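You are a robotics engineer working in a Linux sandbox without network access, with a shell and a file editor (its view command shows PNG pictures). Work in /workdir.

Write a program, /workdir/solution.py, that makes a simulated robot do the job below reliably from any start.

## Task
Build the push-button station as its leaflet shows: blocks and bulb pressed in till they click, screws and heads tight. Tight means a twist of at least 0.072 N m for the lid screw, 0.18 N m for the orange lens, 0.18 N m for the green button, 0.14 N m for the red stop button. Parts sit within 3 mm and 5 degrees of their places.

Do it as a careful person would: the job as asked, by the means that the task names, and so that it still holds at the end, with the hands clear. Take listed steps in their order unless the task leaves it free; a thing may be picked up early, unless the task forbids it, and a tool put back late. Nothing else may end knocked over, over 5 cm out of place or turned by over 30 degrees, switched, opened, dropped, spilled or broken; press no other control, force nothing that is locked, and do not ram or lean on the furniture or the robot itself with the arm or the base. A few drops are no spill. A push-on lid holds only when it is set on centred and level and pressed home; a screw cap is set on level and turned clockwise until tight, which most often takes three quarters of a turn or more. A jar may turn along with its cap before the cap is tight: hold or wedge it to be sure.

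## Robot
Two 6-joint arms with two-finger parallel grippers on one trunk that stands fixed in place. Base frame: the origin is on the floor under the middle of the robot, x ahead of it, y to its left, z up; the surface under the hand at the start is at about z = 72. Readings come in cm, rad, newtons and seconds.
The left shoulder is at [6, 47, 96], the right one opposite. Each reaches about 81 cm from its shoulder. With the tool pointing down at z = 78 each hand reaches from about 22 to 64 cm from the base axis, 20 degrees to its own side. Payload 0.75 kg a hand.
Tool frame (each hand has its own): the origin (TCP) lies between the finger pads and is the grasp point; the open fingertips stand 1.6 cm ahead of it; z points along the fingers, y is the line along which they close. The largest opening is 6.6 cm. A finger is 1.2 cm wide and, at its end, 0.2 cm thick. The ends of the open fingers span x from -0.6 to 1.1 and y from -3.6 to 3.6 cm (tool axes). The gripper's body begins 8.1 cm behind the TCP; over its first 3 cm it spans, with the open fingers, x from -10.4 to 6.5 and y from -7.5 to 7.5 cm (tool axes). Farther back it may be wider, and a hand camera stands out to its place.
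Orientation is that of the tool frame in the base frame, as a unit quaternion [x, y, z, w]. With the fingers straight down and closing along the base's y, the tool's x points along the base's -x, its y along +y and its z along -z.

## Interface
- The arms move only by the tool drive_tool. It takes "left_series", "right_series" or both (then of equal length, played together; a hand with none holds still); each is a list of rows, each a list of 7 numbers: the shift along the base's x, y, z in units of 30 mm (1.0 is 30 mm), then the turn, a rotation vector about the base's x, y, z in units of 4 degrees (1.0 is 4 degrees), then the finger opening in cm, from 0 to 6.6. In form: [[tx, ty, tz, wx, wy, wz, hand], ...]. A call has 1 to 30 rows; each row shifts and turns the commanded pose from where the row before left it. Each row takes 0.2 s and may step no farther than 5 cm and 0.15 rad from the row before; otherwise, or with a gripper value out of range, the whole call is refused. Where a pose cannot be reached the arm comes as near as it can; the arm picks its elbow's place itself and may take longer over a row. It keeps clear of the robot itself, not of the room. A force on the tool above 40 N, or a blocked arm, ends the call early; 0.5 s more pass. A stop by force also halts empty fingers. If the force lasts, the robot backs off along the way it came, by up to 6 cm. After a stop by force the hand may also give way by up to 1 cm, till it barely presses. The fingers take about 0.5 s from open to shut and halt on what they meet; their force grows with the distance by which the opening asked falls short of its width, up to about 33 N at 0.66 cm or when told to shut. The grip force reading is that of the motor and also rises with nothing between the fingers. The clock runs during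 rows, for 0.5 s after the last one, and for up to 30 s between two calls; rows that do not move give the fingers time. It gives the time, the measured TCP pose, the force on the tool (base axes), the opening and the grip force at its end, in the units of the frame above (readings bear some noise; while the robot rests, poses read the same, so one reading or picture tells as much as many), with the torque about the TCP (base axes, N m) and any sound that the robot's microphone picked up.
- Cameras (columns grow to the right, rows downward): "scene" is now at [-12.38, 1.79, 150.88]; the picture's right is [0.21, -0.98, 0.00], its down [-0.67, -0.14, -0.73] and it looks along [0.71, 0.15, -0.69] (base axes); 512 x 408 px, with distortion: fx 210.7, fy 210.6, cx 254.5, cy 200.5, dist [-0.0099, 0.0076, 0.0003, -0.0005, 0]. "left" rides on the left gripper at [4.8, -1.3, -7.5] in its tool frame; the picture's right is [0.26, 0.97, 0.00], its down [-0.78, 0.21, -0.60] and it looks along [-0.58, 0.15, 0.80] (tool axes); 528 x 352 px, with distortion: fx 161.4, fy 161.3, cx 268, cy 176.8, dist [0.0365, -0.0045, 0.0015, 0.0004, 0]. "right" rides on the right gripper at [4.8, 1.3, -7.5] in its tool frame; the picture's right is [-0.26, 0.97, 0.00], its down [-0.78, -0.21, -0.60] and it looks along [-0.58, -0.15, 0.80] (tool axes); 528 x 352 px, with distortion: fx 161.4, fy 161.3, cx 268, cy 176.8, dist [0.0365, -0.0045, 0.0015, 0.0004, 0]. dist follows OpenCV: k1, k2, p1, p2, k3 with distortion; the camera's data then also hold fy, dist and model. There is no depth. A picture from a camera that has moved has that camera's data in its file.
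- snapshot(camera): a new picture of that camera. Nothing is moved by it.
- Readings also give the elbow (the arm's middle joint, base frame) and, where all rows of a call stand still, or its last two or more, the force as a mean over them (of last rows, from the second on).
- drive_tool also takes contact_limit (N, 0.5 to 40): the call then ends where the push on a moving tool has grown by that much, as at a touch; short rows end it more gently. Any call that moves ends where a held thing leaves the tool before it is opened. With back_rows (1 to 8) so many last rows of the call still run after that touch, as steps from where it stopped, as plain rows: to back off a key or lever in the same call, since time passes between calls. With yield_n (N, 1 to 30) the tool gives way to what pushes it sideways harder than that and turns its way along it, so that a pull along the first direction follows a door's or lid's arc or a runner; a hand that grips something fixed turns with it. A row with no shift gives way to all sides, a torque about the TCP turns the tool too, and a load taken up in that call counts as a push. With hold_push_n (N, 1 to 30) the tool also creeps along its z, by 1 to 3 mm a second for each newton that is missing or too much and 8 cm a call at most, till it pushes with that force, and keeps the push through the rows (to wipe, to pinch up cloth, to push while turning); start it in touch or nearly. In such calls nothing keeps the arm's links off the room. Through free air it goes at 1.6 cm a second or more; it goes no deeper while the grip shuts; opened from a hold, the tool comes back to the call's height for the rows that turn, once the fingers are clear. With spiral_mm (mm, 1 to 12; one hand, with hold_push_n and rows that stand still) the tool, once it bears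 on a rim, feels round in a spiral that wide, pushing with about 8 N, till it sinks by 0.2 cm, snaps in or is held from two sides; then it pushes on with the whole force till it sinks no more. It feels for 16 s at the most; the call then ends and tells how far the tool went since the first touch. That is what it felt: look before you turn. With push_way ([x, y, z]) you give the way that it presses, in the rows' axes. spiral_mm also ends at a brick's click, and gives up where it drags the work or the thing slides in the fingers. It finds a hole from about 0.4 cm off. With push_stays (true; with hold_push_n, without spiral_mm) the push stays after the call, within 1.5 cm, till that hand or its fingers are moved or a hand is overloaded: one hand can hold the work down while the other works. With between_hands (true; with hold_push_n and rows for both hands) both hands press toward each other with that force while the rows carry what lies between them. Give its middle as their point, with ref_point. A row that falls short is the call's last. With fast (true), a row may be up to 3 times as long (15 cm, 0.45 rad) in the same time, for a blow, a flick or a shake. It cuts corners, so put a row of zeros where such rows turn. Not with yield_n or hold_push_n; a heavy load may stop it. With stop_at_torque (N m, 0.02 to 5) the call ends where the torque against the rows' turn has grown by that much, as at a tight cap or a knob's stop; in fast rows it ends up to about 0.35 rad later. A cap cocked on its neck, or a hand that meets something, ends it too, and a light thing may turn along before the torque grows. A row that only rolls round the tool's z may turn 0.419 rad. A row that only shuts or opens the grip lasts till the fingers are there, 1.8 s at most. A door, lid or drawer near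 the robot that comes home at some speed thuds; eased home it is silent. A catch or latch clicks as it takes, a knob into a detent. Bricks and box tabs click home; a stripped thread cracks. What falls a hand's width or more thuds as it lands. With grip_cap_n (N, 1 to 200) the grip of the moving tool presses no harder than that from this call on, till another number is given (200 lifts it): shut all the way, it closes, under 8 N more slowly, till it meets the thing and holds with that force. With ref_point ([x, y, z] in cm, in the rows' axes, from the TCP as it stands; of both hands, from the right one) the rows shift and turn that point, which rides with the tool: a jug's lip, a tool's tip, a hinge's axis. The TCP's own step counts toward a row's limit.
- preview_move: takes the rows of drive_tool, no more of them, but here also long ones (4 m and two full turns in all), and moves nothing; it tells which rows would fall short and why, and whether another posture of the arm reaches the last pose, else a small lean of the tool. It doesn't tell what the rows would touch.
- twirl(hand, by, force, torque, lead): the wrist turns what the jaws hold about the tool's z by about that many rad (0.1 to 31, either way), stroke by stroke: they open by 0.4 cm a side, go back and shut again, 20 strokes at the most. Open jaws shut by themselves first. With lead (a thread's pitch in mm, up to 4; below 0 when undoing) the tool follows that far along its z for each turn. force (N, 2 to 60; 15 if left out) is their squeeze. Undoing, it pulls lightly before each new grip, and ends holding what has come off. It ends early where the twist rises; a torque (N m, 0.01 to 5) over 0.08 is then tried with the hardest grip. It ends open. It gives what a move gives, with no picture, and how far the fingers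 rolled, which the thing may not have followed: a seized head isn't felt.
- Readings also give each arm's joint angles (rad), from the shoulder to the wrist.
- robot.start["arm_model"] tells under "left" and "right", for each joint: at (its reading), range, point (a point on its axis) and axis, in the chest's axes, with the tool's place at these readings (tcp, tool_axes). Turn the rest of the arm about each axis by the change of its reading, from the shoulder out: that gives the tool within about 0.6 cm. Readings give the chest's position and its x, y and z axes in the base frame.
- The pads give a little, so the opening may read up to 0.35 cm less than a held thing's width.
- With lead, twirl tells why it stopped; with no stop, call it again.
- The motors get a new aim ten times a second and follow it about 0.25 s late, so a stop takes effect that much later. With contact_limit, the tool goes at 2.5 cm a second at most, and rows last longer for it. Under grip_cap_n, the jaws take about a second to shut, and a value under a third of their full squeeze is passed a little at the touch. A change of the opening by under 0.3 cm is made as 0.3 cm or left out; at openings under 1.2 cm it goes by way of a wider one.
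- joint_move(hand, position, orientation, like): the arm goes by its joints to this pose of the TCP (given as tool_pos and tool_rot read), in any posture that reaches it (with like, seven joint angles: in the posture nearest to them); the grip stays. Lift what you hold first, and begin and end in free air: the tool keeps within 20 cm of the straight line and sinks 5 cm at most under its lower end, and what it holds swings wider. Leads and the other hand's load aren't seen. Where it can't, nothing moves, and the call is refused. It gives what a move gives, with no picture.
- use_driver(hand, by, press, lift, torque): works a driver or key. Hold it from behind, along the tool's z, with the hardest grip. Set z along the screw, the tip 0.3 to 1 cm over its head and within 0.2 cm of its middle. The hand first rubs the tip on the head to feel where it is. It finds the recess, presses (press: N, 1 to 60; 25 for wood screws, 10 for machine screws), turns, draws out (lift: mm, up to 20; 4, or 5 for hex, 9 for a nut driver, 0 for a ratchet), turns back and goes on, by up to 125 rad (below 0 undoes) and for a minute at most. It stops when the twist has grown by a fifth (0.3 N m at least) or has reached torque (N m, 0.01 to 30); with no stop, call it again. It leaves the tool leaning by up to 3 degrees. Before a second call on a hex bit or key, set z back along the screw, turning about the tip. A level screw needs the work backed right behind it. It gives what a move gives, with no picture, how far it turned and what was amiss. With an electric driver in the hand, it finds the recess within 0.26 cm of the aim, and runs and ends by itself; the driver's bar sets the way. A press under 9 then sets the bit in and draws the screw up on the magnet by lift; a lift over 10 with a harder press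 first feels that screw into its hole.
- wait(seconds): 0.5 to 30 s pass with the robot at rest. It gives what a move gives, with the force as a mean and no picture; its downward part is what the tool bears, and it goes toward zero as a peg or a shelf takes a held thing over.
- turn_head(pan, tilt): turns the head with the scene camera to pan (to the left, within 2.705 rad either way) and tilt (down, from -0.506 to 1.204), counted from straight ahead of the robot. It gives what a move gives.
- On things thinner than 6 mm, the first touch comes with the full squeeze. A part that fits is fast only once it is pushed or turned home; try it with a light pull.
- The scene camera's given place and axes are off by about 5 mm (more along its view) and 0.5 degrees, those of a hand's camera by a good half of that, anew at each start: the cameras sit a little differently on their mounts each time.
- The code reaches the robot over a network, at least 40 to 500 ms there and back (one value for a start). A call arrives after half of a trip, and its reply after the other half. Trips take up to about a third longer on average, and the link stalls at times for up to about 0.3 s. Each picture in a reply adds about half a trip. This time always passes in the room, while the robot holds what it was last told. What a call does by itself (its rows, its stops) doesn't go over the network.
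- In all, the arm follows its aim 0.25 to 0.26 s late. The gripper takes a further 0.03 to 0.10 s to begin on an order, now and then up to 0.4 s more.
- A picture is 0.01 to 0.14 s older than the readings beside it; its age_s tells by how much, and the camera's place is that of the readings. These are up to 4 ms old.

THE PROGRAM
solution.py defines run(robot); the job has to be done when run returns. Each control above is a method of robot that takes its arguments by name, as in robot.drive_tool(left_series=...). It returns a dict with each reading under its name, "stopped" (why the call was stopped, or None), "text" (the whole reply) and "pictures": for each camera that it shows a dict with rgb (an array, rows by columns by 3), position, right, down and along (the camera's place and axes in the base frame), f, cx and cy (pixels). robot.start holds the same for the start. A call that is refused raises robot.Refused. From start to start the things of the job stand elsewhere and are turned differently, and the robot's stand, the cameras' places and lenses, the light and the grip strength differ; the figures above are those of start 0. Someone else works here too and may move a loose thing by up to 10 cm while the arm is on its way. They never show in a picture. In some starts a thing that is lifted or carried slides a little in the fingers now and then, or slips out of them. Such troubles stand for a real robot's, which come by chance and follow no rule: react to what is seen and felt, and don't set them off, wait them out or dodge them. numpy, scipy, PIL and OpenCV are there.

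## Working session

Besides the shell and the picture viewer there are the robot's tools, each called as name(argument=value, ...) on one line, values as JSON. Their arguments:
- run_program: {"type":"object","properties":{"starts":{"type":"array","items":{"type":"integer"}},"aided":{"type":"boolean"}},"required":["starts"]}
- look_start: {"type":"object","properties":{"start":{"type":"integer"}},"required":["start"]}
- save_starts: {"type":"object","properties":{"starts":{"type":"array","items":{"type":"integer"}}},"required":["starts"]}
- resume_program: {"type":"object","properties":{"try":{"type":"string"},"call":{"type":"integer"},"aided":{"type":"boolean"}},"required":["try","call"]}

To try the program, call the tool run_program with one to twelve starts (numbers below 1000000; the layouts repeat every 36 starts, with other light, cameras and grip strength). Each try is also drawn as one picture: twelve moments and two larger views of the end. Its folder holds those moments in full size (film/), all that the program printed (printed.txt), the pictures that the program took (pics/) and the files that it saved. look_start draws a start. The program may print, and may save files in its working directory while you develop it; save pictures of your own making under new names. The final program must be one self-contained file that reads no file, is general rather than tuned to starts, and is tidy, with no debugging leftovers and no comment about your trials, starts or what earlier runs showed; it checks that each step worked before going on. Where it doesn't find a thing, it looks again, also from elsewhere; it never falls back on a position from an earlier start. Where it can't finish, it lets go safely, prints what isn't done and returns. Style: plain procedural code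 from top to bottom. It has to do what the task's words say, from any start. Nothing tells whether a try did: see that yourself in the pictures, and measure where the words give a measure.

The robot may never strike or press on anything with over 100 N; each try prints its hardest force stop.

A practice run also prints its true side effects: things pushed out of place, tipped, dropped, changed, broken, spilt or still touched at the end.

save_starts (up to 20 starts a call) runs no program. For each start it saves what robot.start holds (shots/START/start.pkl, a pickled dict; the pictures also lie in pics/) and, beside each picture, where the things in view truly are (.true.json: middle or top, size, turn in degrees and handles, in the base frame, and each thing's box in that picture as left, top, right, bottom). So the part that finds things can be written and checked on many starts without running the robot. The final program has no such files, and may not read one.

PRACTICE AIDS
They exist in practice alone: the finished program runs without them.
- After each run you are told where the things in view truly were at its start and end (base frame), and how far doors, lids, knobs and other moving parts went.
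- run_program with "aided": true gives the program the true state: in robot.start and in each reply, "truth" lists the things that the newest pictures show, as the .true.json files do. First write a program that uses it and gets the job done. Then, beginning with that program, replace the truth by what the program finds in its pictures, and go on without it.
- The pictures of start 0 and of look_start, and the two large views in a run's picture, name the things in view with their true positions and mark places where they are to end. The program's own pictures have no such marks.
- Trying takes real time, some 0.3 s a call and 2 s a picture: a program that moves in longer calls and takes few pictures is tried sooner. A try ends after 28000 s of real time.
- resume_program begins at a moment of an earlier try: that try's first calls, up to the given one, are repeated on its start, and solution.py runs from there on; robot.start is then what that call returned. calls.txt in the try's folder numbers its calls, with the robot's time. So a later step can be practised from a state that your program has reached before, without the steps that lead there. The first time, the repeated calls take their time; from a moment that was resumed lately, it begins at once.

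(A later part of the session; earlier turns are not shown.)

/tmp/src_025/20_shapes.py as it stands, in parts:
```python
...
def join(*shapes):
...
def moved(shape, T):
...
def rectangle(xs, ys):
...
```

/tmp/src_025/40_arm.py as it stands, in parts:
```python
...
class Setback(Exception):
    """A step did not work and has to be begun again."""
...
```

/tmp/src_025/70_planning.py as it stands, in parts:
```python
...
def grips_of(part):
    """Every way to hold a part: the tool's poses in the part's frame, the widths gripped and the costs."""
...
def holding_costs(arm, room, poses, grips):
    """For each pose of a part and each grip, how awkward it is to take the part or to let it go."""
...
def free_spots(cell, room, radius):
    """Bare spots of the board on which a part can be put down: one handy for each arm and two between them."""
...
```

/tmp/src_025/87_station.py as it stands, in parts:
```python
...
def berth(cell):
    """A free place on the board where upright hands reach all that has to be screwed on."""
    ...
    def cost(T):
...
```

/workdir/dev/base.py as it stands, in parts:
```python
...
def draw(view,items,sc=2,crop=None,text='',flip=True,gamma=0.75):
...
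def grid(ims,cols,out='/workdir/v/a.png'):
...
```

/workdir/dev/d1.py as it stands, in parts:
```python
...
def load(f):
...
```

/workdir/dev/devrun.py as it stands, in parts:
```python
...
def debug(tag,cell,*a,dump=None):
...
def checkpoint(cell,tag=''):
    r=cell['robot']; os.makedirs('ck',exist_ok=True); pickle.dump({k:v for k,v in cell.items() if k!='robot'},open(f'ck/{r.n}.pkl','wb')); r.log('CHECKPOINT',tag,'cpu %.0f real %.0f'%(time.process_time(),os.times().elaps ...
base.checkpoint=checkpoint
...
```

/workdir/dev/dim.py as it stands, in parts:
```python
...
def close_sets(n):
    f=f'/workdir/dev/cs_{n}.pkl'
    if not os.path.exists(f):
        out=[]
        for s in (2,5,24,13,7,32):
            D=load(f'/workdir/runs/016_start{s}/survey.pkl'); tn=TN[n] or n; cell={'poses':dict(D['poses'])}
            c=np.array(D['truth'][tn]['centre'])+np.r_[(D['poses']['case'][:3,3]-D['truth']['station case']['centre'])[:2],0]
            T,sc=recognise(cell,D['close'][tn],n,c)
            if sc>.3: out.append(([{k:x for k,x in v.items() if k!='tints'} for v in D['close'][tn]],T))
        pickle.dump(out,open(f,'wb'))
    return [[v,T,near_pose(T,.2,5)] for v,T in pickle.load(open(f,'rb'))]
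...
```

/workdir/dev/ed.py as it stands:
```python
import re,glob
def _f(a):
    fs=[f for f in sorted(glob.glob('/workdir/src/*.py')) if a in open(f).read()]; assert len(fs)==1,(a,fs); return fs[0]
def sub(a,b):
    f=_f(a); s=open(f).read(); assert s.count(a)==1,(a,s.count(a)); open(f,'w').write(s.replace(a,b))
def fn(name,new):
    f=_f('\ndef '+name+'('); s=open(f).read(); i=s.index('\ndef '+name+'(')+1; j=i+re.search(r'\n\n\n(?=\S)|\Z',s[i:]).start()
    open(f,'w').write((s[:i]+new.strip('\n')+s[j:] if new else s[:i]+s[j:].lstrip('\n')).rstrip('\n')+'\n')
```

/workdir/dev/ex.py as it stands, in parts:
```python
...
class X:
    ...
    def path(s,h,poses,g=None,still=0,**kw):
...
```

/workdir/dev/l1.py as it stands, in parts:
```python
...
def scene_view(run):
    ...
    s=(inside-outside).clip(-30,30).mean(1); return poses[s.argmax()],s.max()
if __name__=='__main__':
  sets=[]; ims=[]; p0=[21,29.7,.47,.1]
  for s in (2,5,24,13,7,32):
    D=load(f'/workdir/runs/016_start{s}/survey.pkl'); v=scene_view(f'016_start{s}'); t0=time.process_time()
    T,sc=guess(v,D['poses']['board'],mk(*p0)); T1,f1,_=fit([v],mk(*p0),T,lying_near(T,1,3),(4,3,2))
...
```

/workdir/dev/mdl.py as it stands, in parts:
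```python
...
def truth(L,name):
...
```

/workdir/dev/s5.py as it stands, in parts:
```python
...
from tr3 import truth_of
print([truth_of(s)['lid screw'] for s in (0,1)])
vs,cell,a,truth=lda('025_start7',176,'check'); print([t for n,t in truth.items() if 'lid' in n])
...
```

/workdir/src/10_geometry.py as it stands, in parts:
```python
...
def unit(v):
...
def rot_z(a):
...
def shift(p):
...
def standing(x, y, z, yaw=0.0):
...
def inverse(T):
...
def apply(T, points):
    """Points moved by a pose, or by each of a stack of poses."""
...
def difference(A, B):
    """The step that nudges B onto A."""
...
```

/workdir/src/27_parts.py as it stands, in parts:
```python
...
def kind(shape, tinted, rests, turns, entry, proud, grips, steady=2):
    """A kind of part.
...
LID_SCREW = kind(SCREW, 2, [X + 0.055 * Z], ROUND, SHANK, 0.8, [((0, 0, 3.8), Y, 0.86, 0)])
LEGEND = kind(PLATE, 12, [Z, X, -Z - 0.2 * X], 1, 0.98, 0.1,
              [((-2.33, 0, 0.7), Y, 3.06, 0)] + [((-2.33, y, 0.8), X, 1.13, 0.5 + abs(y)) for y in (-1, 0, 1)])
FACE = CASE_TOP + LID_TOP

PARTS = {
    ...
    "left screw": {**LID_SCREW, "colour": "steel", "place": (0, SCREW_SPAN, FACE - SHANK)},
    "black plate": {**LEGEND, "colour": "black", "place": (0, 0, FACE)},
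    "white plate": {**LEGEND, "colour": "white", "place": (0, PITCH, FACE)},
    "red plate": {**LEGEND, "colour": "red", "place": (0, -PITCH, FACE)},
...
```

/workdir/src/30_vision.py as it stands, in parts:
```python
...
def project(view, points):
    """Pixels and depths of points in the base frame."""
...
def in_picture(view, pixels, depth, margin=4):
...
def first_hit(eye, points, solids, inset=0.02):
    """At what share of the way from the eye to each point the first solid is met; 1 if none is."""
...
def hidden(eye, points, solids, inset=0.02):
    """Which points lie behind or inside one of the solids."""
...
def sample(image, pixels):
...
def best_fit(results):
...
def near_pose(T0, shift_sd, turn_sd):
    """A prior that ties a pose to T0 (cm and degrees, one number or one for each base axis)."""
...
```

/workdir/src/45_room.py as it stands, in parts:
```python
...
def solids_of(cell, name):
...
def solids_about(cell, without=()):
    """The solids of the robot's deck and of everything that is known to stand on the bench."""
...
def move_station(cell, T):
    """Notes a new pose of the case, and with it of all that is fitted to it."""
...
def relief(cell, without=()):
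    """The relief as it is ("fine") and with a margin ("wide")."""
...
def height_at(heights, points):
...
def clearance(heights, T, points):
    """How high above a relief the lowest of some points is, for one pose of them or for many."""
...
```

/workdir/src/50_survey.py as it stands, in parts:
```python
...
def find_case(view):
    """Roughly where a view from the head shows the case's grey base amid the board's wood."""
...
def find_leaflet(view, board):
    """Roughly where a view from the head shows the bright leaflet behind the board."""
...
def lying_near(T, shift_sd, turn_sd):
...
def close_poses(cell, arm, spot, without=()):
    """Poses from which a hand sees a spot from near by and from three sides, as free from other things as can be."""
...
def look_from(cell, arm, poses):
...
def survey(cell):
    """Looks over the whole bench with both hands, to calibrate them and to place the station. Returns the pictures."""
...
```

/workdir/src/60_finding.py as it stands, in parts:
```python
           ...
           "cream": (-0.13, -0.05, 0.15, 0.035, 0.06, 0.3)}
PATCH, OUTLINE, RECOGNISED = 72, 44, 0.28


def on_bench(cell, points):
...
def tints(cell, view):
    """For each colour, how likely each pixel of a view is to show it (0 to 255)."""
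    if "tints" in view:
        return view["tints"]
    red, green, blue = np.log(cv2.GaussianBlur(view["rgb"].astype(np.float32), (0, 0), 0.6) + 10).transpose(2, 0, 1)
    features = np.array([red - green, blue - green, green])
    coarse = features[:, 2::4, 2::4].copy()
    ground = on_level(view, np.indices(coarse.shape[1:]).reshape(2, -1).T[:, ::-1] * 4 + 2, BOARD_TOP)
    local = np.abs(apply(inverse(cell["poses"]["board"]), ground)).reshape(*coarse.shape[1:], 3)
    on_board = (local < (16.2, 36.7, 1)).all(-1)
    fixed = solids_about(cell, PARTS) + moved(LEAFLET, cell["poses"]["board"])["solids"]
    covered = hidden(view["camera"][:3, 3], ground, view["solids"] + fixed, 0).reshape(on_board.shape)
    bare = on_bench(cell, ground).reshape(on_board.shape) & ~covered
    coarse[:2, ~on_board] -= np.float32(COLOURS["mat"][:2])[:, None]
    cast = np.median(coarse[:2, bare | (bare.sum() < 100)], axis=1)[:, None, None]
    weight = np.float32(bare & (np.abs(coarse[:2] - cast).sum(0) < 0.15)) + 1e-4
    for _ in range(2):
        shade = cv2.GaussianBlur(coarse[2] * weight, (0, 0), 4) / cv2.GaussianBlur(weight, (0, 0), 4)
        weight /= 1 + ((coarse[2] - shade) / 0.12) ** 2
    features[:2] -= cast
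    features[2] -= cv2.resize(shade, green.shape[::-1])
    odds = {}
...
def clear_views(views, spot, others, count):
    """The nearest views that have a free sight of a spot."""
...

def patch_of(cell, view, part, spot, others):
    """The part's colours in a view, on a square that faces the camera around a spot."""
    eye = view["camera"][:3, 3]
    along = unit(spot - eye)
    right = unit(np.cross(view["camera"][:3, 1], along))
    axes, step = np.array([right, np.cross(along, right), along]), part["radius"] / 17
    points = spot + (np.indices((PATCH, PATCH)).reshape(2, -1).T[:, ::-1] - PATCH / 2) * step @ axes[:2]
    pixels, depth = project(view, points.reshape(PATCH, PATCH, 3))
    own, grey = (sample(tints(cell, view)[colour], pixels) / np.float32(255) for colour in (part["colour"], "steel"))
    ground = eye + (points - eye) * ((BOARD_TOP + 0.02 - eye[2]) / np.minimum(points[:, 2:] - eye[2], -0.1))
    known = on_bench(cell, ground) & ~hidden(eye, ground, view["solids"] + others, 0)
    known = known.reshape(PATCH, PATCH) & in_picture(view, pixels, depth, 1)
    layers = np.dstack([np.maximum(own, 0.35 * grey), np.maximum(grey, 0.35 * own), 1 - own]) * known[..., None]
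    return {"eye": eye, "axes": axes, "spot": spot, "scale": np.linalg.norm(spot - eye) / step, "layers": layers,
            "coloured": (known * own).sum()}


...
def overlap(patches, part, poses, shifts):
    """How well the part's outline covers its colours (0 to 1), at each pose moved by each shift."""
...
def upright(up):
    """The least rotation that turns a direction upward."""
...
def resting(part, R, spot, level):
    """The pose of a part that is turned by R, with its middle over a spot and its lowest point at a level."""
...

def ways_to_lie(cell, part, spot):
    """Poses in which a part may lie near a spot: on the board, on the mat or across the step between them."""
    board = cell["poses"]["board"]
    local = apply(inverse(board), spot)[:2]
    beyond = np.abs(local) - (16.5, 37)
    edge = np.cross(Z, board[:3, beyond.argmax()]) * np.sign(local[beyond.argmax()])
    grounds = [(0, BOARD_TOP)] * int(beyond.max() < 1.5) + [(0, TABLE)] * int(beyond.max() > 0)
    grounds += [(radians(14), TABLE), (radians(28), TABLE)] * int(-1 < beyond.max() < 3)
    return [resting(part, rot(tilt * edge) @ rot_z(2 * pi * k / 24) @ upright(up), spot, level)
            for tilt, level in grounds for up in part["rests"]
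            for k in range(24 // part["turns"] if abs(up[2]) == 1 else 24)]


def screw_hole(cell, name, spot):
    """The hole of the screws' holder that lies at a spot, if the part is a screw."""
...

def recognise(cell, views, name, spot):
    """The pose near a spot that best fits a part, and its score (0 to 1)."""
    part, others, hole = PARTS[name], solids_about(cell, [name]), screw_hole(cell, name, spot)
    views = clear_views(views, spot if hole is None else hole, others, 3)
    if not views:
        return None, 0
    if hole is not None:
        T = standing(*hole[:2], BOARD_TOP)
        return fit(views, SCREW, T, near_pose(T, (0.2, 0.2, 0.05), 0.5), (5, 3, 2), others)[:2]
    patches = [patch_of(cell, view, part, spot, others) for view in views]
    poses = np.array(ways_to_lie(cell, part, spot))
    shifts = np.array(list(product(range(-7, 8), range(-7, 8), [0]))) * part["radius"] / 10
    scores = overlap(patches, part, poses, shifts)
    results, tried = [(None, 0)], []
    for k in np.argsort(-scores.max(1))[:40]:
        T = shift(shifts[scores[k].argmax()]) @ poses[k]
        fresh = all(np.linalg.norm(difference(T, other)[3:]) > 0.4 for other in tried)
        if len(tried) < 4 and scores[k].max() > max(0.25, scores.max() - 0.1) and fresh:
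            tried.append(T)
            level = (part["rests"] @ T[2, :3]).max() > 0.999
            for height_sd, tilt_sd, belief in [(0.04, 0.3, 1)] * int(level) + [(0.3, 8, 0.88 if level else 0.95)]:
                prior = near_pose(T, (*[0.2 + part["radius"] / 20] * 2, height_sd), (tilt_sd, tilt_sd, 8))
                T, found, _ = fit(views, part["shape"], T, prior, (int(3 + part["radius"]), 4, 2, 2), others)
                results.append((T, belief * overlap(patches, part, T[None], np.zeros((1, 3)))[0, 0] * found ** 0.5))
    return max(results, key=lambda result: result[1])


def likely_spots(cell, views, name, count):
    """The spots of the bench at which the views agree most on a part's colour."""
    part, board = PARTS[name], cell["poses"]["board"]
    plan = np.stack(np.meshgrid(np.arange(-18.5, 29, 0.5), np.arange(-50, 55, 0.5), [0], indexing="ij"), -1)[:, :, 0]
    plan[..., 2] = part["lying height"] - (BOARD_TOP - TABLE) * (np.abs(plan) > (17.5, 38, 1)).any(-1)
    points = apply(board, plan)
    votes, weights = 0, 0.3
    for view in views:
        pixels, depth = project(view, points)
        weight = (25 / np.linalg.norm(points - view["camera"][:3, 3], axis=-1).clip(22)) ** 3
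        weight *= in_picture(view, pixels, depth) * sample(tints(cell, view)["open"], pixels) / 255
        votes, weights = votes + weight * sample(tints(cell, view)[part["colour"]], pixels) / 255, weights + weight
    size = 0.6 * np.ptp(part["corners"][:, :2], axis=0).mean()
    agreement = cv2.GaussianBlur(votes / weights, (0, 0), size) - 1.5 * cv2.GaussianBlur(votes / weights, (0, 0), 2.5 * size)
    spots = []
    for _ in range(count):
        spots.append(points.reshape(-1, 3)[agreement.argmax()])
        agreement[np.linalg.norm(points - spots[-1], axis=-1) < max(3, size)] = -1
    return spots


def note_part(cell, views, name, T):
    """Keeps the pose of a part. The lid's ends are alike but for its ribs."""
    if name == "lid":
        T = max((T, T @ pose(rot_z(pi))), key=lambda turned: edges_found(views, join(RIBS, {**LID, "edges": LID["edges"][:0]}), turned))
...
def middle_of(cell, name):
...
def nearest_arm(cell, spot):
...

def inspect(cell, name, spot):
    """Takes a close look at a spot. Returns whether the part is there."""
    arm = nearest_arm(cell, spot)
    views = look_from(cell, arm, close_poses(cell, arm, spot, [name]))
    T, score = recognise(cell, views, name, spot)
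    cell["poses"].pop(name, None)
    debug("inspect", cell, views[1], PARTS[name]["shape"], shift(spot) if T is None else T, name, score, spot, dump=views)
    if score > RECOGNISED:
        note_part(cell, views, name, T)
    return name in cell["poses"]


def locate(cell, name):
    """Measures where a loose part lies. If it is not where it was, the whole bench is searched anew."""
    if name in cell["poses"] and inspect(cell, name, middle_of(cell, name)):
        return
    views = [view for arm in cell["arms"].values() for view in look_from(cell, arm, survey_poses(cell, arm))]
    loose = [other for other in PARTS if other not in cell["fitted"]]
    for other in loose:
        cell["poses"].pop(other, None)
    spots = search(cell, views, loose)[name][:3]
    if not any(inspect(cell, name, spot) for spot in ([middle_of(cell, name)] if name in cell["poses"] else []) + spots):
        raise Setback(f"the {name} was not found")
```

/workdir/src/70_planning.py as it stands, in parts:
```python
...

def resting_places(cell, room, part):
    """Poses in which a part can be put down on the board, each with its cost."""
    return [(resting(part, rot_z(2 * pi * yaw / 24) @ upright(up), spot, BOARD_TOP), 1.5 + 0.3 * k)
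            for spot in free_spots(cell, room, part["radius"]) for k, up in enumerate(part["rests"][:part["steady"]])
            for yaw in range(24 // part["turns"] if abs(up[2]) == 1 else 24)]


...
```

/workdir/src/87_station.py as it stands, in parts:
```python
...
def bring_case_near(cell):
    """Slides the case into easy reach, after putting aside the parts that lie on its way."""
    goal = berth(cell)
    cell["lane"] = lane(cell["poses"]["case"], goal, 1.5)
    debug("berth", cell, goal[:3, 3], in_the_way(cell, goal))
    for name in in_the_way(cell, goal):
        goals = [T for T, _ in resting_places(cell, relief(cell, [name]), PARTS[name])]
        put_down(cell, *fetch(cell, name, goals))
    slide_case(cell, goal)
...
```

```bash
cd /workdir/dev && python - <<'E'
from ed import *
sub('''PATCH, OUTLINE, RECOGNISED = 72, 44, 0.28
''','''CONFUSED = [{"steel", "white"}, {"steel", "black"}, {"cream", "white"}, {"cream", "yellow"}, {"orange", "red"}]
PATCH, OUTLINE, RECOGNISED = 72, 44, 0.28
''')
sub('''    fixed = solids_about(cell, PARTS) + moved(LEAFLET, cell["poses"]["board"])["solids"]
    covered = hidden(view["camera"][:3, 3], ground, view["solids"] + fixed, 0).reshape(on_board.shape)
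    bare = on_bench(cell, ground).reshape(on_board.shape) & ~covered
''','''    covered, on_case = (hidden(view["camera"][:3, 3], ground, solids, 0).reshape(on_board.shape)
                        for solids in (view["solids"] + solids_about(cell, [*PARTS, "case"]), solids_of(cell, "case")))
    bare = on_bench(cell, ground).reshape(on_board.shape) & ~covered & ~on_case
''')
fn('patch_of','''
def backdrop(cell, name):
    """The known solids in two lists: those that could be taken for a part by their colour, and the others."""
    own, alike, unlike = PARTS[name]["colour"], list(DECK["solids"]), []
    for other in cell["poses"].keys() - {name}:
        for k, solid in enumerate(solids_of(cell, other)):
            colour = own
            if other in PARTS:
                colour = PARTS[other]["colour"] if PARTS[other]["paint"][k][1] else "steel"
            elif other == "case":
                colour = "black" if k else "white"
            (alike if colour == own or {colour, own} in CONFUSED else unlike).append(solid)
    return alike, unlike


def telling(cell, view, part, points, solids, margin):
    """At which points a part would stand out in a view against its backdrop, and at which against the bare bench."""
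    eye = view["camera"][:3, 3]
    ground = eye + (points - eye) * ((BOARD_TOP + 0.02 + margin - eye[2]) / np.minimum(points[:, 2:] - eye[2], -0.1))
    alike, unlike = first_hit(eye, ground, view["solids"] + solids[0], -margin), first_hit(eye, ground, solids[1], -margin)
    gap = np.linalg.norm(points - eye, axis=1) - unlike * np.linalg.norm(ground - eye, axis=1)
    clear = on_bench(cell, ground) & (alike >= unlike) & ((unlike == 1) | (gap < 0.7 * part["radius"]))
    return clear, clear & (unlike == 1)


def patch_of(cell, view, part, spot, solids):
    """The part's colours in a view, on a square that faces the camera around a spot."""
    eye = view["camera"][:3, 3]
    along = unit(spot - eye)
    right = unit(np.cross(view["camera"][:3, 1], along))
    axes, step = np.array([right, np.cross(along, right), along]), part["radius"] / 17
    points = spot + (np.indices((PATCH, PATCH)).reshape(2, -1).T[:, ::-1] - PATCH / 2) * step @ axes[:2]
    pixels, depth = project(view, points.reshape(PATCH, PATCH, 3))
    known, bare = (mask.reshape(PATCH, PATCH) & in_picture(view, pixels, depth, 1)
                   for mask in telling(cell, view, part, points, solids, 0))
    own, grey = (sample(tints(cell, view)[colour], pixels) * mask / np.float32(255)
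                 for colour, mask in ((part["colour"], known), ("steel", bare)))
    layers = np.dstack([np.maximum(own, 0.35 * grey), np.maximum(grey, 0.35 * own), known - own])
    return {"eye": eye, "axes": axes, "spot": spot, "scale": np.linalg.norm(spot - eye) / step, "layers": layers,
            "coloured": own.sum()}
''')
fn('ways_to_lie','''
def turned_up(part, ups):
    """Rotations that bring each of a part's directions upward, in all the turns in which it looks different."""
    return [rot_z(2 * pi * k / 24) @ upright(up) for up in ups for k in range(24 // part["turns"] if abs(up[2]) > 0.999 else 24)]


def ways_to_lie(cell, part, spot):
    """Poses in which a part may lie near a spot: on the board, on the mat or across the step between them."""
    board = cell["poses"]["board"]
    local = apply(inverse(board), spot)[:2]
    beyond = np.abs(local) - (16.5, 37)
    edge = np.cross(Z, board[:3, beyond.argmax()]) * np.sign(local[beyond.argmax()])
    grounds = [(0, BOARD_TOP)] * int(beyond.max() < 1.5) + [(0, TABLE)] * int(beyond.max() > 0)
    grounds += [(radians(14), TABLE), (radians(28), TABLE)] * int(-1 < beyond.max() < 3)
    return [resting(part, rot(tilt * edge) @ R, spot, level) for tilt, level in grounds for R in turned_up(part, part["rests"])]


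def ways_to_lodge(cell, name, spot):
    """Poses in which a part may have lodged on what stands at a spot, if anything does."""
    part, heights = PARTS[name], relief(cell, [name])["fine"]
    if height_at(heights, spot + 0.5 * np.array([X, -X, Y, -Y])).max() < BOARD_TOP + 0.3:
        return []
    ups = unit([up for up in product((-1, 0, 1), repeat=3) if any(up) and (part["turns"] < ROUND or up[0] >= 0 == up[1])])
    poses = np.array([resting(part, R, spot, BOARD_TOP) for R in turned_up(part, ups)])
    poses[:, 2, 3] -= clearance(heights, poses, part["shape"]["edges"][::3, :3])
    return list(poses)
''')
fn('recognise','''
def recognise(cell, views, name, spot):
    """The pose near a spot that best fits a part, and its score (0 to 1)."""
    part, others, hole = PARTS[name], solids_about(cell, [name]), screw_hole(cell, name, spot)
    views = clear_views(views, spot if hole is None else hole, others, 3)
    if not views:
        return None, 0
    if hole is not None:
        T = standing(*hole[:2], BOARD_TOP)
        return fit(views, SCREW, T, near_pose(T, (0.2, 0.2, 0.05), 0.5), (5, 3, 2), others)[:2]
    solids, lodged = backdrop(cell, name), ways_to_lodge(cell, name, spot)
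    patches = [patch_of(cell, view, part, spot, solids) for view in views]
    poses = ways_to_lie(cell, part, spot) + lodged + [T for other, T in cell["poses"].items() if other == name and lodged]
    shifts = np.array(list(product(range(-7, 8), range(-7, 8), (-4, 0) if lodged else [0]))) * part["radius"] / 10
    scores = overlap(patches, part, np.array(poses), shifts)
    results, tried = [(None, 0)], []
    for k in np.argsort(-scores.max(1))[:60]:
        T = shift(shifts[scores[k].argmax()]) @ poses[k]
        fresh = all(np.linalg.norm(difference(T, other)[3:]) > 0.4 for other in tried)
        if len(tried) < (10 if lodged else 4) and scores[k].max() > max(0.25, scores.max() - 0.1) and fresh:
            tried.append(T)
            level = (part["rests"] @ T[2, :3]).max() > 0.999
            for height_sd, tilt_sd, belief in [(0.04, 0.3, 1)] * int(level) + [(0.3, 8, 0.88 if level else 0.95)]:
                prior = near_pose(T, (*[0.2 + part["radius"] / 20] * 2, height_sd), (tilt_sd, tilt_sd, 8))
                T, found, _ = fit(views, part["shape"], T, prior, (int(3 + part["radius"]), 4, 2, 2), others)
                results.append((T, belief * overlap(patches, part, T[None], np.zeros((1, 3)))[0, 0] * found ** 0.5))
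    return best_fit(results)
''')
fn('likely_spots','''
def likely_spots(cell, views, name, count):
    """The spots of the bench at which the views agree most on a part's colour."""
    part, solids = PARTS[name], backdrop(cell, name)
    plan = np.stack(np.meshgrid(np.arange(-18.5, 29, 0.5), np.arange(-50, 55, 0.5), [0], indexing="ij"), -1)[:, :, 0]
    points = apply(cell["poses"]["board"], plan)
    heights = relief(cell, ["leaflet", *(PARTS.keys() - cell["fitted"].keys())])["fine"]
    points[..., 2] = cv2.blur(height_at(heights, points), (3, 3)) + part["lying height"]
    votes, weights = 0, 0.3
    for view in views:
        pixels, depth = project(view, points)
        weight = (25 / np.linalg.norm(points - view["camera"][:3, 3], axis=-1).clip(22)) ** 3
        weight *= in_picture(view, pixels, depth) * sample(tints(cell, view)["open"], pixels) / 255
        vote = weight * sample(tints(cell, view)[part["colour"]], pixels) / 255
        vote[vote > 0.01] *= telling(cell, view, part, points[vote > 0.01], solids, 0.25)[0]
        votes, weights = votes + vote, weights + weight
    size = 0.6 * np.ptp(part["corners"][:, :2], axis=0).mean()
    agreement = cv2.GaussianBlur(votes / weights, (0, 0), size) - 1.5 * cv2.GaussianBlur(votes / weights, (0, 0), 2.5 * size)
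    spots = []
    for _ in range(count):
        spots.append(points.reshape(-1, 3)[agreement.argmax()])
        agreement[np.linalg.norm((points - spots[-1])[..., :2], axis=-1) < max(3, size)] = -1
    return spots
''')
fn('search','''
def search(cell, views):
    """Looks all over the views for the parts that are still loose. Returns, for each, the spots where it might be."""
    loose, spots = [name for name in PARTS if name not in cell["fitted"] and name not in cell["done"]], {}
    for name in loose:
        cell["poses"].pop(name, None)
    for name in sorted(loose, key=lambda name: (name.endswith("plate"), -PARTS[name]["radius"])):
        taken = [middle_of(cell, other) for other in loose if other in cell["poses"]]
        holes = list(apply(cell["poses"]["board"], SCREW_HOLES)) if name.endswith("screw") else []
        spots[name] = [spot for spot in holes + likely_spots(cell, views, name, 6)
                       if all(np.linalg.norm((spot - other)[:2]) > 1.8 for other in taken)]
        best = (None, 0)
        for spot in spots[name]:
            if best[1] < 0.5:
                best = best_fit([best, recognise(cell, views, name, spot)])
        if best[1] > RECOGNISED:
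            note_part(cell, views, name, best[0])
    return spots
''')
fn('locate','''
def locate(cell, name):
    """Measures where a loose part lies. If it is not where it was, the whole bench is searched anew."""
    if name in cell["poses"] and inspect(cell, name, middle_of(cell, name)):
        return
    spots = search(cell, survey(cell))[name][:4]
    if not any(inspect(cell, name, spot) for spot in ([middle_of(cell, name)] if name in cell["poses"] else []) + spots):
        raise Setback(f"the {name} was not found")
''')
fn('resting_places','''
def resting_places(cell, room, part):
    """Poses in which a part can be put down on the board, each with its cost."""
    return [(resting(part, R, spot, BOARD_TOP), 1.5 + 0.3 * k) for spot in free_spots(cell, room, part["radius"])
            for k, up in enumerate(part["rests"][:part["steady"]]) for R in turned_up(part, [up])]
''')
E
cat > d5.py <<'E'
from l1 import *
def cell16(s):
    D=load(f'/workdir/runs/016_start{s}/survey.pkl'); cell={'poses':dict(D['poses']),'arms':D['arms'],'fitted':{},'done':[],'lane':None}
    v=scene_view(f'016_start{s}'); T=find_leaflet(v,cell['poses']['board']); cell['poses']['leaflet']=fit(D['views'],LEAFLET,T,lying_near(T,1,3),(12,6,3))[0]
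    print(s,'case guess',difference(find_case(v),cell['poses']['case'])[[0,1,5]]); return D,cell
def report(cell,views,truth,plans=True):
    t0=time.process_time(); log={}; rec=base.recognise
    def spy(c,v,n,sp):
        r=rec(c,v,n,sp); log.setdefault(n,[]).append(r[1]); return r
    base.recognise=spy; search(cell,views); base.recognise=rec; out=['cpu %.0f'%(time.process_time()-t0)]; t0=time.process_time()
    off=np.r_[(cell['poses']['case'][:3,3]-truth['station case']['centre'])[:2],0]
    for n,p in PARTS.items():
        if n not in log: continue
        ts=[t['centre'] for k,t in truth.items() if k.startswith('lid screw' if 'screw' in n else TN[n] or n)]
        e=min([np.linalg.norm((middle_of(cell,n)-off-c)[:2]) for c in ts]+[99]) if n in cell['poses'] else 99
        txt='%s %s%s'%(''.join(w[0] for w in n.split())+n[-1],'/'.join('%d'%(100*x) for x in log[n]),' ERR%.1f'%e if e>.8 else '')
        goal=cell['poses']['case']@shift(p['place'])
        if plans and n in cell['poses']:
            try: m=plan(cell,n,[shift(.7*Z*('screw' in n))@goal]); txt+=' %s%s%.1f'%(m['arm']['hand'][0],'!' if m['final'] else '~',m['cost'])
            except Setback: txt+=' NOPLAN'
        if plans:
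            cell['fitted'][n]=shift(p['place']); move_station(cell,berth(cell) if n=='lid' else cell['poses']['case'])
        out.append(txt)
    print('; '.join(out),'cpu %.0f'%(time.process_time()-t0))
import base
if __name__=='__main__':
  for s in sys.argv[1:]:
    D,cell=cell16(s); report(cell,D['views'],D['truth'])
E
python d5.py 2 5 24 13 7 32
```

```text
2 case guess [-0.261 -0.243  0.005]
cpu 9; wlbk 25/0/63 l!1.3; gsbk 12/77 l~3.2; rsbk 31/67 r~3.3; bb 32/0/0/18/0/0 l~3.4; ld 77 l!0.1; rsw 48/60 r!0.0; lsw 48/0/0/0/0/0/0 r!0.4; bpe 33/18/0/0/0 l!1.1; wpe 62 l!0.0; rpe 58 NOPLAN; gbn 44/13/0/0/0 r~3.2; ols 58 r!0.4; rsbn 66 r!0.0 cpu 5
5 case guess [-0.434 -0.077 -0.   ]
cpu 7; wlbk 59 r~3.2; gsbk 22/66 l!2.1; rsbk 73 l~5.2; bb 53 l!2.2; ld 77 r!0.3; rsw 51 r!0.0; lsw 62 r!0.2; bpe 44/17/11/0 NOPLAN; wpe 60 l!0.0; rpe 63 l!2.3; gbn 63 r!0.1; ols 68 r!0.9; rsbn 66 r!0.1 cpu 5
24 case guess [ 0.374 -0.793 -0.017]
cpu 7; wlbk 69 l!0.2; gsbk 21/75 l~4.5; rsbk 31/33/71 l~5.0; bb 43/0/0/0 l~3.8; ld 77 r!0.1; rsw 50 r!0.0; lsw 61 r!0.2; bpe 37/23/0/45/0 ERR38.3 NOPLAN; wpe 52 l!0.6; rpe 62 NOPLAN; gbn 64 r!0.1; ols 68 r~3.2; rsbn 75 r!0.0 cpu 5
13 case guess [-0.912 -0.807 -0.003]
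cpu 9; wlbk 71 l!0.1; gsbk 21/73 l~4.1; rsbk 25/30/70 l~4.9; bb 55 l!1.7; ld 40/74 l!0.2; rsw 53 r!0.0; lsw 61 r!1.1; bpe 36/0/13/0/0/13 l!0.1; wpe 44/20/13/0/0 l!0.6; rpe 63 l!0.0; gbn 67 r!0.3; ols 57 r!0.8; rsbn 67 r!0.1 cpu 4
7 case guess [-1.324 -0.23   0.008]
cpu 9; wlbk 28/70 l!0.0; gsbk 24/78 l~3.9; rsbk 15/33/67 l!1.3; bb 40/0/0/0/0 l~3.4; ld 78 l!0.1; rsw 40/55 r!0.0; lsw 40/0/0/0/0/0/0 r!0.4; bpe 29/16/45/0/20 ERR28.8 NOPLAN; wpe 74 l!0.1; rpe 39/13/0 l!0.4; gbn 67 r!0.2; ols 64 r!0.3; rsbn 66 r!0.1 cpu 4
32 case guess [-1.482  0.364  0.002]
cpu 8; wlbk 75 l~3.7; gsbk 64 l~4.5; rsbk 26/27/72 l~3.8; bb 38/0/0/0/0/0 l!1.6; ld 72 l!0.3; rsw 38/53 r!0.0; lsw 38/0/0/0/0/11/0 r!0.4; bpe 28/16/0/28/18 ERR47.5 NOPLAN; wpe 61 l!0.4; rpe 65 l!0.3; gbn 33/15/0/0/0 r~4.5; ols 58 r!0.4; rsbn 59 r!0.0 cpu 5
```

```bash
cd /workdir/dev && cat > d6.py <<'E'
from d5 import *
def show_cands(cell,views,n,ims,k=4,lo=.2):
    cell['poses'].pop(n,None)
    for spot in likely_spots(cell,views,n,k):
        T,sc=recognise(cell,views,n,spot)
        if sc>lo:
            v=clear_views(views,spot,solids_about(cell,[n]),3)[0]; t=tints(cell,v); p=PARTS[n]
            ims.append(draw(v,[(p['shape'],T)],sc=2,crop=(spot,45),text='%s %.2f'%(n,sc))); ims.append(draw({**v,'rgb':np.dstack([t[p['colour']],t['steel']//2,t['open']//3])},[],sc=2,crop=(spot,45)))
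if __name__=='__main__':
  ims=[]
  for s,ns in ((24,['black plate','red switch block']),(7,['black plate','red plate']),(32,['black plate','green button']),(2,['black plate','bulb'])):
    D,cell=cell16(s); search(cell,D['views'])
    for n in ns: show_cands(cell,D['views'],n,ims,5)
  grid(ims,8)
E
python d6.py >/dev/null
```

```text
(no output)
```

View /workdir/v/a.png

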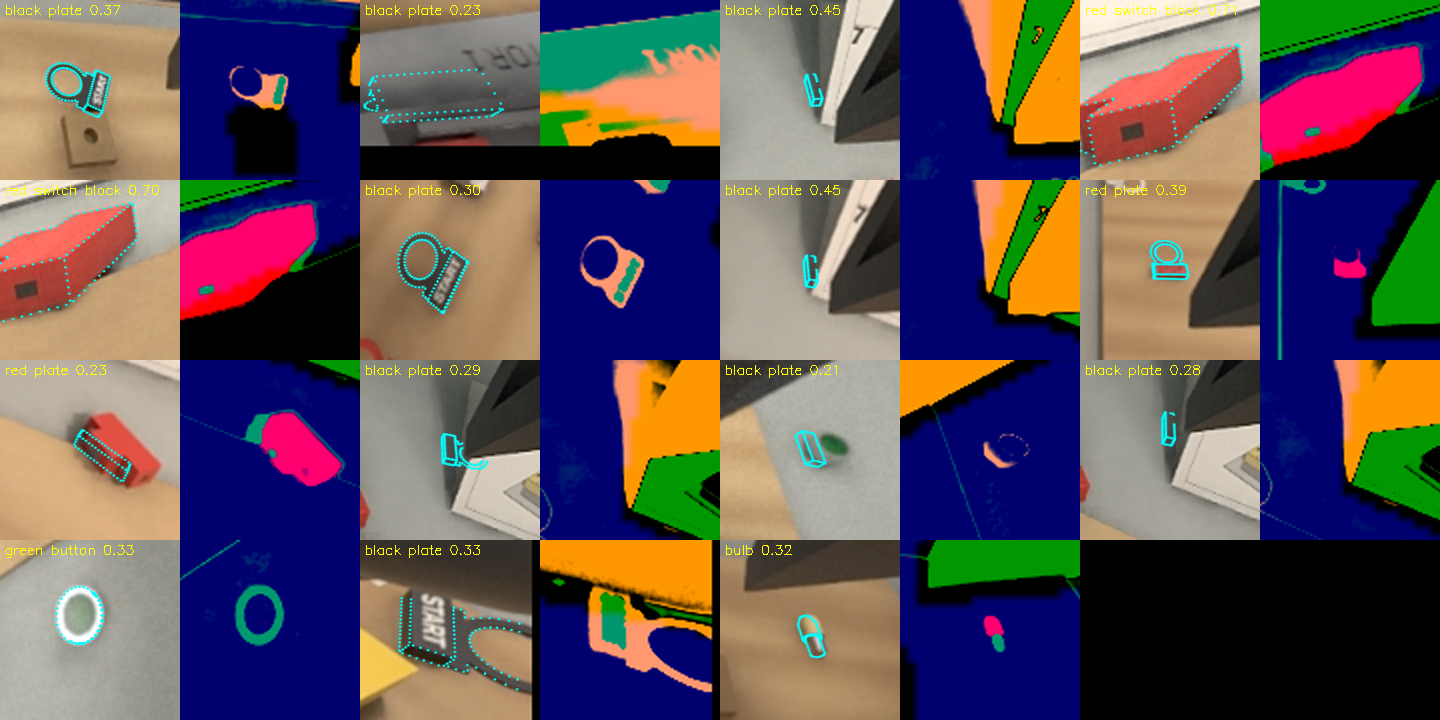

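```bash
cd /workdir/dev && python - <<'E'
from ed import *
sub('''                T, found, _ = fit(views, part["shape"], T, prior, (int(3 + part["radius"]), 4, 2, 2), others)
                results.append((T, belief * overlap(patches, part, T[None], np.zeros((1, 3)))[0, 0] * found ** 0.5))
''','''                T, found, _ = fit(views, part["shape"], T, prior, (int(3 + part["radius"]), 4, 2, 2), others)
                covered = overlap(patches, part, T[None], np.zeros((1, 3)))[0, 0]
                results.append((T, belief * covered ** 0.6 * found * in_sight(views, part, T, others)))
                debug("parts", cell, name, T, belief, covered, found, in_sight(views, part, T, others))
''')
sub('''def recognise(''','''def in_sight(views, part, T, others):
    """1 if most of a part at T would be seen in one of the views, less if it would be hidden or inside other things."""
    points = apply(T, part["shape"]["edges"][::5, :3])
    return min(1.3 * max(1 - hidden(view["camera"][:3, 3], points, others, 0.2).mean() for view in views), 1)


def recognise(''')
sub('''LEGEND = kind(PLATE, 12, [Z, X, -Z - 0.2 * X], 1, 0.98, 0.1,
              [((-2.33, 0, 0.7), Y, 3.06, 0)] + [((-2.33, y, 0.8), X, 1.13, 0.5 + abs(y)) for y in (-1, 0, 1)])
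''','''LEGEND = kind(PLATE, 12, [Z, X, -Z - 0.2 * X], 1, 0.98, 0.1,
              [((-2.33, 0, 0.7), Y, 3.06, 0)] + [((-2.33, y, 0.8), X, 1.13, 0.5 + abs(y)) for y in (-1, 0, 1)])
GREY_LEGEND = {**LEGEND, "paint": LEGEND["paint"] + [(np.c_[rectangle((-2.7, -1.95), (-1.4, 1.4)), [0.85] * 4], False)]}
''')
sub('"black plate": {**LEGEND','"black plate": {**GREY_LEGEND'); sub('"white plate": {**LEGEND','"white plate": {**GREY_LEGEND')
E
cat > d7.py <<'E'
from d5 import *
rows=[]; cur=[]
base.debug=lambda tag,cell,*a,**k: cur.append(a)
rec=base.recognise
for s in sys.argv[1:]:
    D,cell=cell16(s); truth=D['truth']; off=np.r_[(cell['poses']['case'][:3,3]-truth['station case']['centre'])[:2],0]; mode='far'
    def spy(c,v,n,sp):
        cur.clear(); r=rec(c,v,n,sp)
        if cur and 'screw' not in n or cur and r[1]>0:
            a=[a for a in cur if a[1] is r[0]]
            if a:
                ok='screw' not in n and np.linalg.norm((apply(r[0],PARTS[n]['middle'])-off-truth[TN[n] or n]['centre'])[:2])<.8
                rows.append((s,n,mode,ok,r[1],*a[0][2:]))
        return r
    base.recognise=spy; search(cell,D['views']); mode='close'
    for n in TN:
        spy(cell,D['close'][TN[n] or n],n,np.array(truth[TN[n] or n]['centre'])+off)
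for ok in (1,0):
  for mode in ('far','close'):
    R=sorted([r for r in rows if r[3]==ok and r[2]==mode],key=lambda r:r[4]*(1 if ok else -1))
    print('TRUE' if ok else 'FALSE',mode,len(R))
    for r in R[:9]: print('  ',r[0],r[1],np.round(r[4:],2))
E
python d7.py 2 5 24 13 7 32 | grep -v guess
```

```text
TRUE far 66
   2 bulb [0.23 1.   0.56 0.33 1.  ]
   32 black plate [0.24 0.95 0.27 0.57 1.  ]
   7 bulb [0.32 1.   0.62 0.42 1.  ]
   32 bulb [0.32 1.   0.58 0.45 1.  ]
   24 bulb [0.33 1.   0.66 0.43 1.  ]
   2 black plate [0.39 1.   0.56 0.55 1.  ]
   32 green button [0.39 1.   0.37 0.71 1.  ]
   7 black plate [0.39 1.   0.46 0.63 1.  ]
   7 red plate [0.41 1.   0.49 0.63 1.  ]
TRUE close 64
   32 green button [0.31 1.   0.5  0.47 1.  ]
   7 bulb [0.33 0.88 0.74 0.45 1.  ]
   2 green button [0.34 1.   0.58 0.47 1.  ]
   32 black plate [0.37 1.   0.45 0.6  1.  ]
   24 bulb [0.43 1.   0.79 0.49 1.  ]
   7 black plate [0.43 1.   0.58 0.6  1.  ]
   2 black plate [0.44 1.   0.56 0.62 1.  ]
   2 bulb [0.44 1.   0.77 0.52 1.  ]
   5 bulb [0.46 1.   0.79 0.53 1.  ]
FALSE far 41
   24 black plate [0.34 1.   0.69 0.42 1.  ]
   7 black plate [0.33 1.   0.7  0.41 1.  ]
   13 black plate [0.29 0.88 0.24 0.79 1.  ]
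   13 lid [0.29 1.   0.66 0.37 1.  ]
   24 red switch block [0.23 0.95 0.57 0.34 1.  ]
   2 red switch block [0.23 0.88 0.58 0.37 1.  ]
   32 black plate [0.23 0.88 0.49 0.4  1.  ]
   24 black plate [0.23 0.95 0.37 0.44 1.  ]
   32 black plate [0.23 1.   0.48 0.35 1.  ]
FALSE close 0
```

```bash
cd /workdir/dev && python - <<'E'
from ed import *
sub('''                debug("parts", cell, name, T, belief, covered, found, in_sight(views, part, T, others))
''','')
sub('''PATCH, OUTLINE, RECOGNISED = 72, 44, 0.28''','''PATCH, OUTLINE = 72, 44
POSSIBLE, LIKELY, SURE = 0.18, 0.28, 0.42''')
fn('search','''
def search(cell, views):
    """Looks all over the views for the parts that are still loose. Keeps, as leads, other spots where each might be."""
    loose = [name for name in PARTS if name not in cell["fitted"] and name not in cell["done"]]
    for name in loose:
        cell["poses"].pop(name, None)
    for name in sorted(loose, key=lambda name: (name.endswith("plate"), -PARTS[name]["radius"])):
        taken = [middle_of(cell, other) for other in loose if other in cell["poses"]]
        holes = list(apply(cell["poses"]["board"], SCREW_HOLES)) if name.endswith("screw") else []
        finds = []
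        for spot in holes + likely_spots(cell, views, name, 7):
            if all(np.linalg.norm((spot - other)[:2]) > 1.8 for other in taken) and all(find[1] < SURE for find in finds):
                finds.append((*recognise(cell, views, name, spot), spot))
        finds.sort(key=lambda find: -find[1])
        if finds and finds[0][1] > POSSIBLE:
            note_part(cell, views, name, finds[0][0])
            finds = [find for find in finds[1:] if find[1] > POSSIBLE]
        cell["leads"][name] = [spot for _, _, spot in finds[:3]]
''')
fn('inspect','''
def inspect(cell, name, spot):
    """Takes a close look for a part at a spot. Returns its pose, the score and the pictures."""
    arm = nearest_arm(cell, spot)
    views = look_from(cell, arm, close_poses(cell, arm, spot, [name]))
    T, score = recognise(cell, views, name, spot)
    debug("inspect", cell, views[1], PARTS[name]["shape"], shift(spot) if T is None else T, name, score, spot, dump=views)
    return T, score, views
''')
fn('locate','''
def locate(cell, name):
    """Measures where a loose part lies. If it is not where it was, the whole bench is searched anew."""
    for enough in (LIKELY, POSSIBLE):
        if enough == POSSIBLE:
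            search(cell, survey(cell))
        best = (None, 0, [])
        for spot in ([middle_of(cell, name)] if name in cell["poses"] else []) + cell["leads"].pop(name, []):
            if best[1] < SURE:
                best = best_fit([best, inspect(cell, name, spot)])
        if best[1] > enough:
            return note_part(cell, best[2], name, best[0])
    raise Setback(f"the {name} was not found")
''')
E
cat > d8.py <<'E'
from d5 import *
for s,n in ((2,'red plate'),(24,'red plate'),(5,'black plate')):
    f=f'/tmp/c{s}.pkl'
    if not os.path.exists(f): D,cell=cell16(s); cell['leads']={}; search(cell,D['views']); pickle.dump(cell,open(f,'wb'))
    cell=pickle.load(open(f,'rb')); p=PARTS[n]
    for m in list(PARTS)[:list(PARTS).index(n)]:
        cell['fitted'][m]=shift(PARTS[m]['place']); move_station(cell,berth(cell) if m=='lid' else cell['poses']['case'])
    T=cell['poses'][n]; room=relief(cell,[n]); g=grips_of(p); G=cell['poses']['case']@shift(p['place'])
    print(s,n,'up',T[2,:3],T[:3,3],'case',cell['poses']['case'][:3,3])
    for arm in cell['arms'].values():
        c=holding_costs(arm,room,np.array([T,G]),g)
        for k in range(2): print(arm['hand'],k,[(round(g[1][j],1),round(degrees(atan2(*(g[0][j][[0 if g[1][j]>2 else 1,2],2]*(1,-1))))),round(c[k,j],1)) for j in np.flatnonzero(np.isfinite(c[k]))][:14])
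E
python d8.py | sed 's/np.float64//g; s/[()]//g'
```

```text
2 case guess [-0.261 -0.243  0.005]
2 red plate up [ 0.16   0.016 -0.987] [54.986 41.708 73.251] case [37.234  2.776 72.9  ]
left 0 []
left 1 [3.1, 0, 0.2, 3.1, 0, 0.2, 3.1, 0, 0.2, 3.1, 0, 0.2, 3.1, -10, 1.1, 3.1, -10, 1.0, 3.1, -10, 0.9, 3.1, -10, 0.8, 3.1, 60, 1.0, 3.1, 60, 0.5, 3.1, 60, 0.9, 3.1, 60, 0.5, 3.1, 50, 0.9, 3.1, 50, 0.4]
right 0 []
right 1 [3.1, 0, 0.0, 3.1, 0, 0.0, 3.1, 0, 0.0, 3.1, 0, 0.0, 3.1, -10, 0.2, 3.1, -10, 0.1, 3.1, -10, 0.2, 3.1, -10, 0.1, 3.1, -20, 0.9, 3.1, -20, 0.6, 3.1, -20, 0.8, 3.1, -20, 0.5, 3.1, -30, 2.4, 3.1, -30, 2.0]
24 case guess [ 0.374 -0.793 -0.017]
24 red plate up [ 0.092 -0.007 -0.996] [41.854 33.565 73.195] case [38.589 -2.304 72.9  ]
left 0 []
left 1 [3.1, 60, 1.0, 3.1, 60, 0.5, 3.1, 60, 1.0, 3.1, 60, 0.5, 3.1, 50, 1.0, 3.1, 50, 0.4, 3.1, 50, 0.9, 3.1, 50, 0.4, 3.1, 40, 0.9, 3.1, 40, 0.3, 3.1, 40, 0.9, 3.1, 40, 0.3, 3.1, 30, 0.9, 3.1, 30, 0.4]
right 0 []
right 1 [3.1, 0, 0.0, 3.1, 0, 0.0, 3.1, 0, 0.1, 3.1, 0, 0.1, 3.1, -10, 0.1, 3.1, -10, 0.0, 3.1, -10, 0.2, 3.1, -10, 0.1, 3.1, -20, 0.4, 3.1, -20, 0.1, 3.1, -20, 0.5, 3.1, -20, 0.1, 3.1, -30, 0.9, 3.1, -30, 0.4]
5 case guess [-0.434 -0.077 -0.   ]
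5 black plate up [ 0.001 -0.001  1.   ] [34.257  7.859 72.883] case [37.901 -1.926 72.9  ]
left 0 []
left 1 [3.1, 0, 0.3, 3.1, 0, 0.3, 3.1, 0, 0.3, 3.1, 0, 0.3, 3.1, -10, 1.6, 3.1, -10, 1.5, 3.1, -10, 1.3, 3.1, -10, 1.2, 3.1, 60, 1.0, 3.1, 60, 0.5, 3.1, 60, 0.9, 3.1, 60, 0.5, 3.1, 50, 0.9, 3.1, 50, 0.4]
right 0 []
right 1 [3.1, 0, 0.0, 3.1, 0, 0.0, 3.1, 0, 0.0, 3.1, 0, 0.0, 3.1, -10, 0.2, 3.1, -10, 0.1, 3.1, -10, 0.2, 3.1, -10, 0.1, 3.1, -20, 1.1, 3.1, -20, 0.7, 3.1, -20, 0.9, 3.1, -20, 0.6, 3.1, 60, 1.0, 3.1, 60, 0.5]
```

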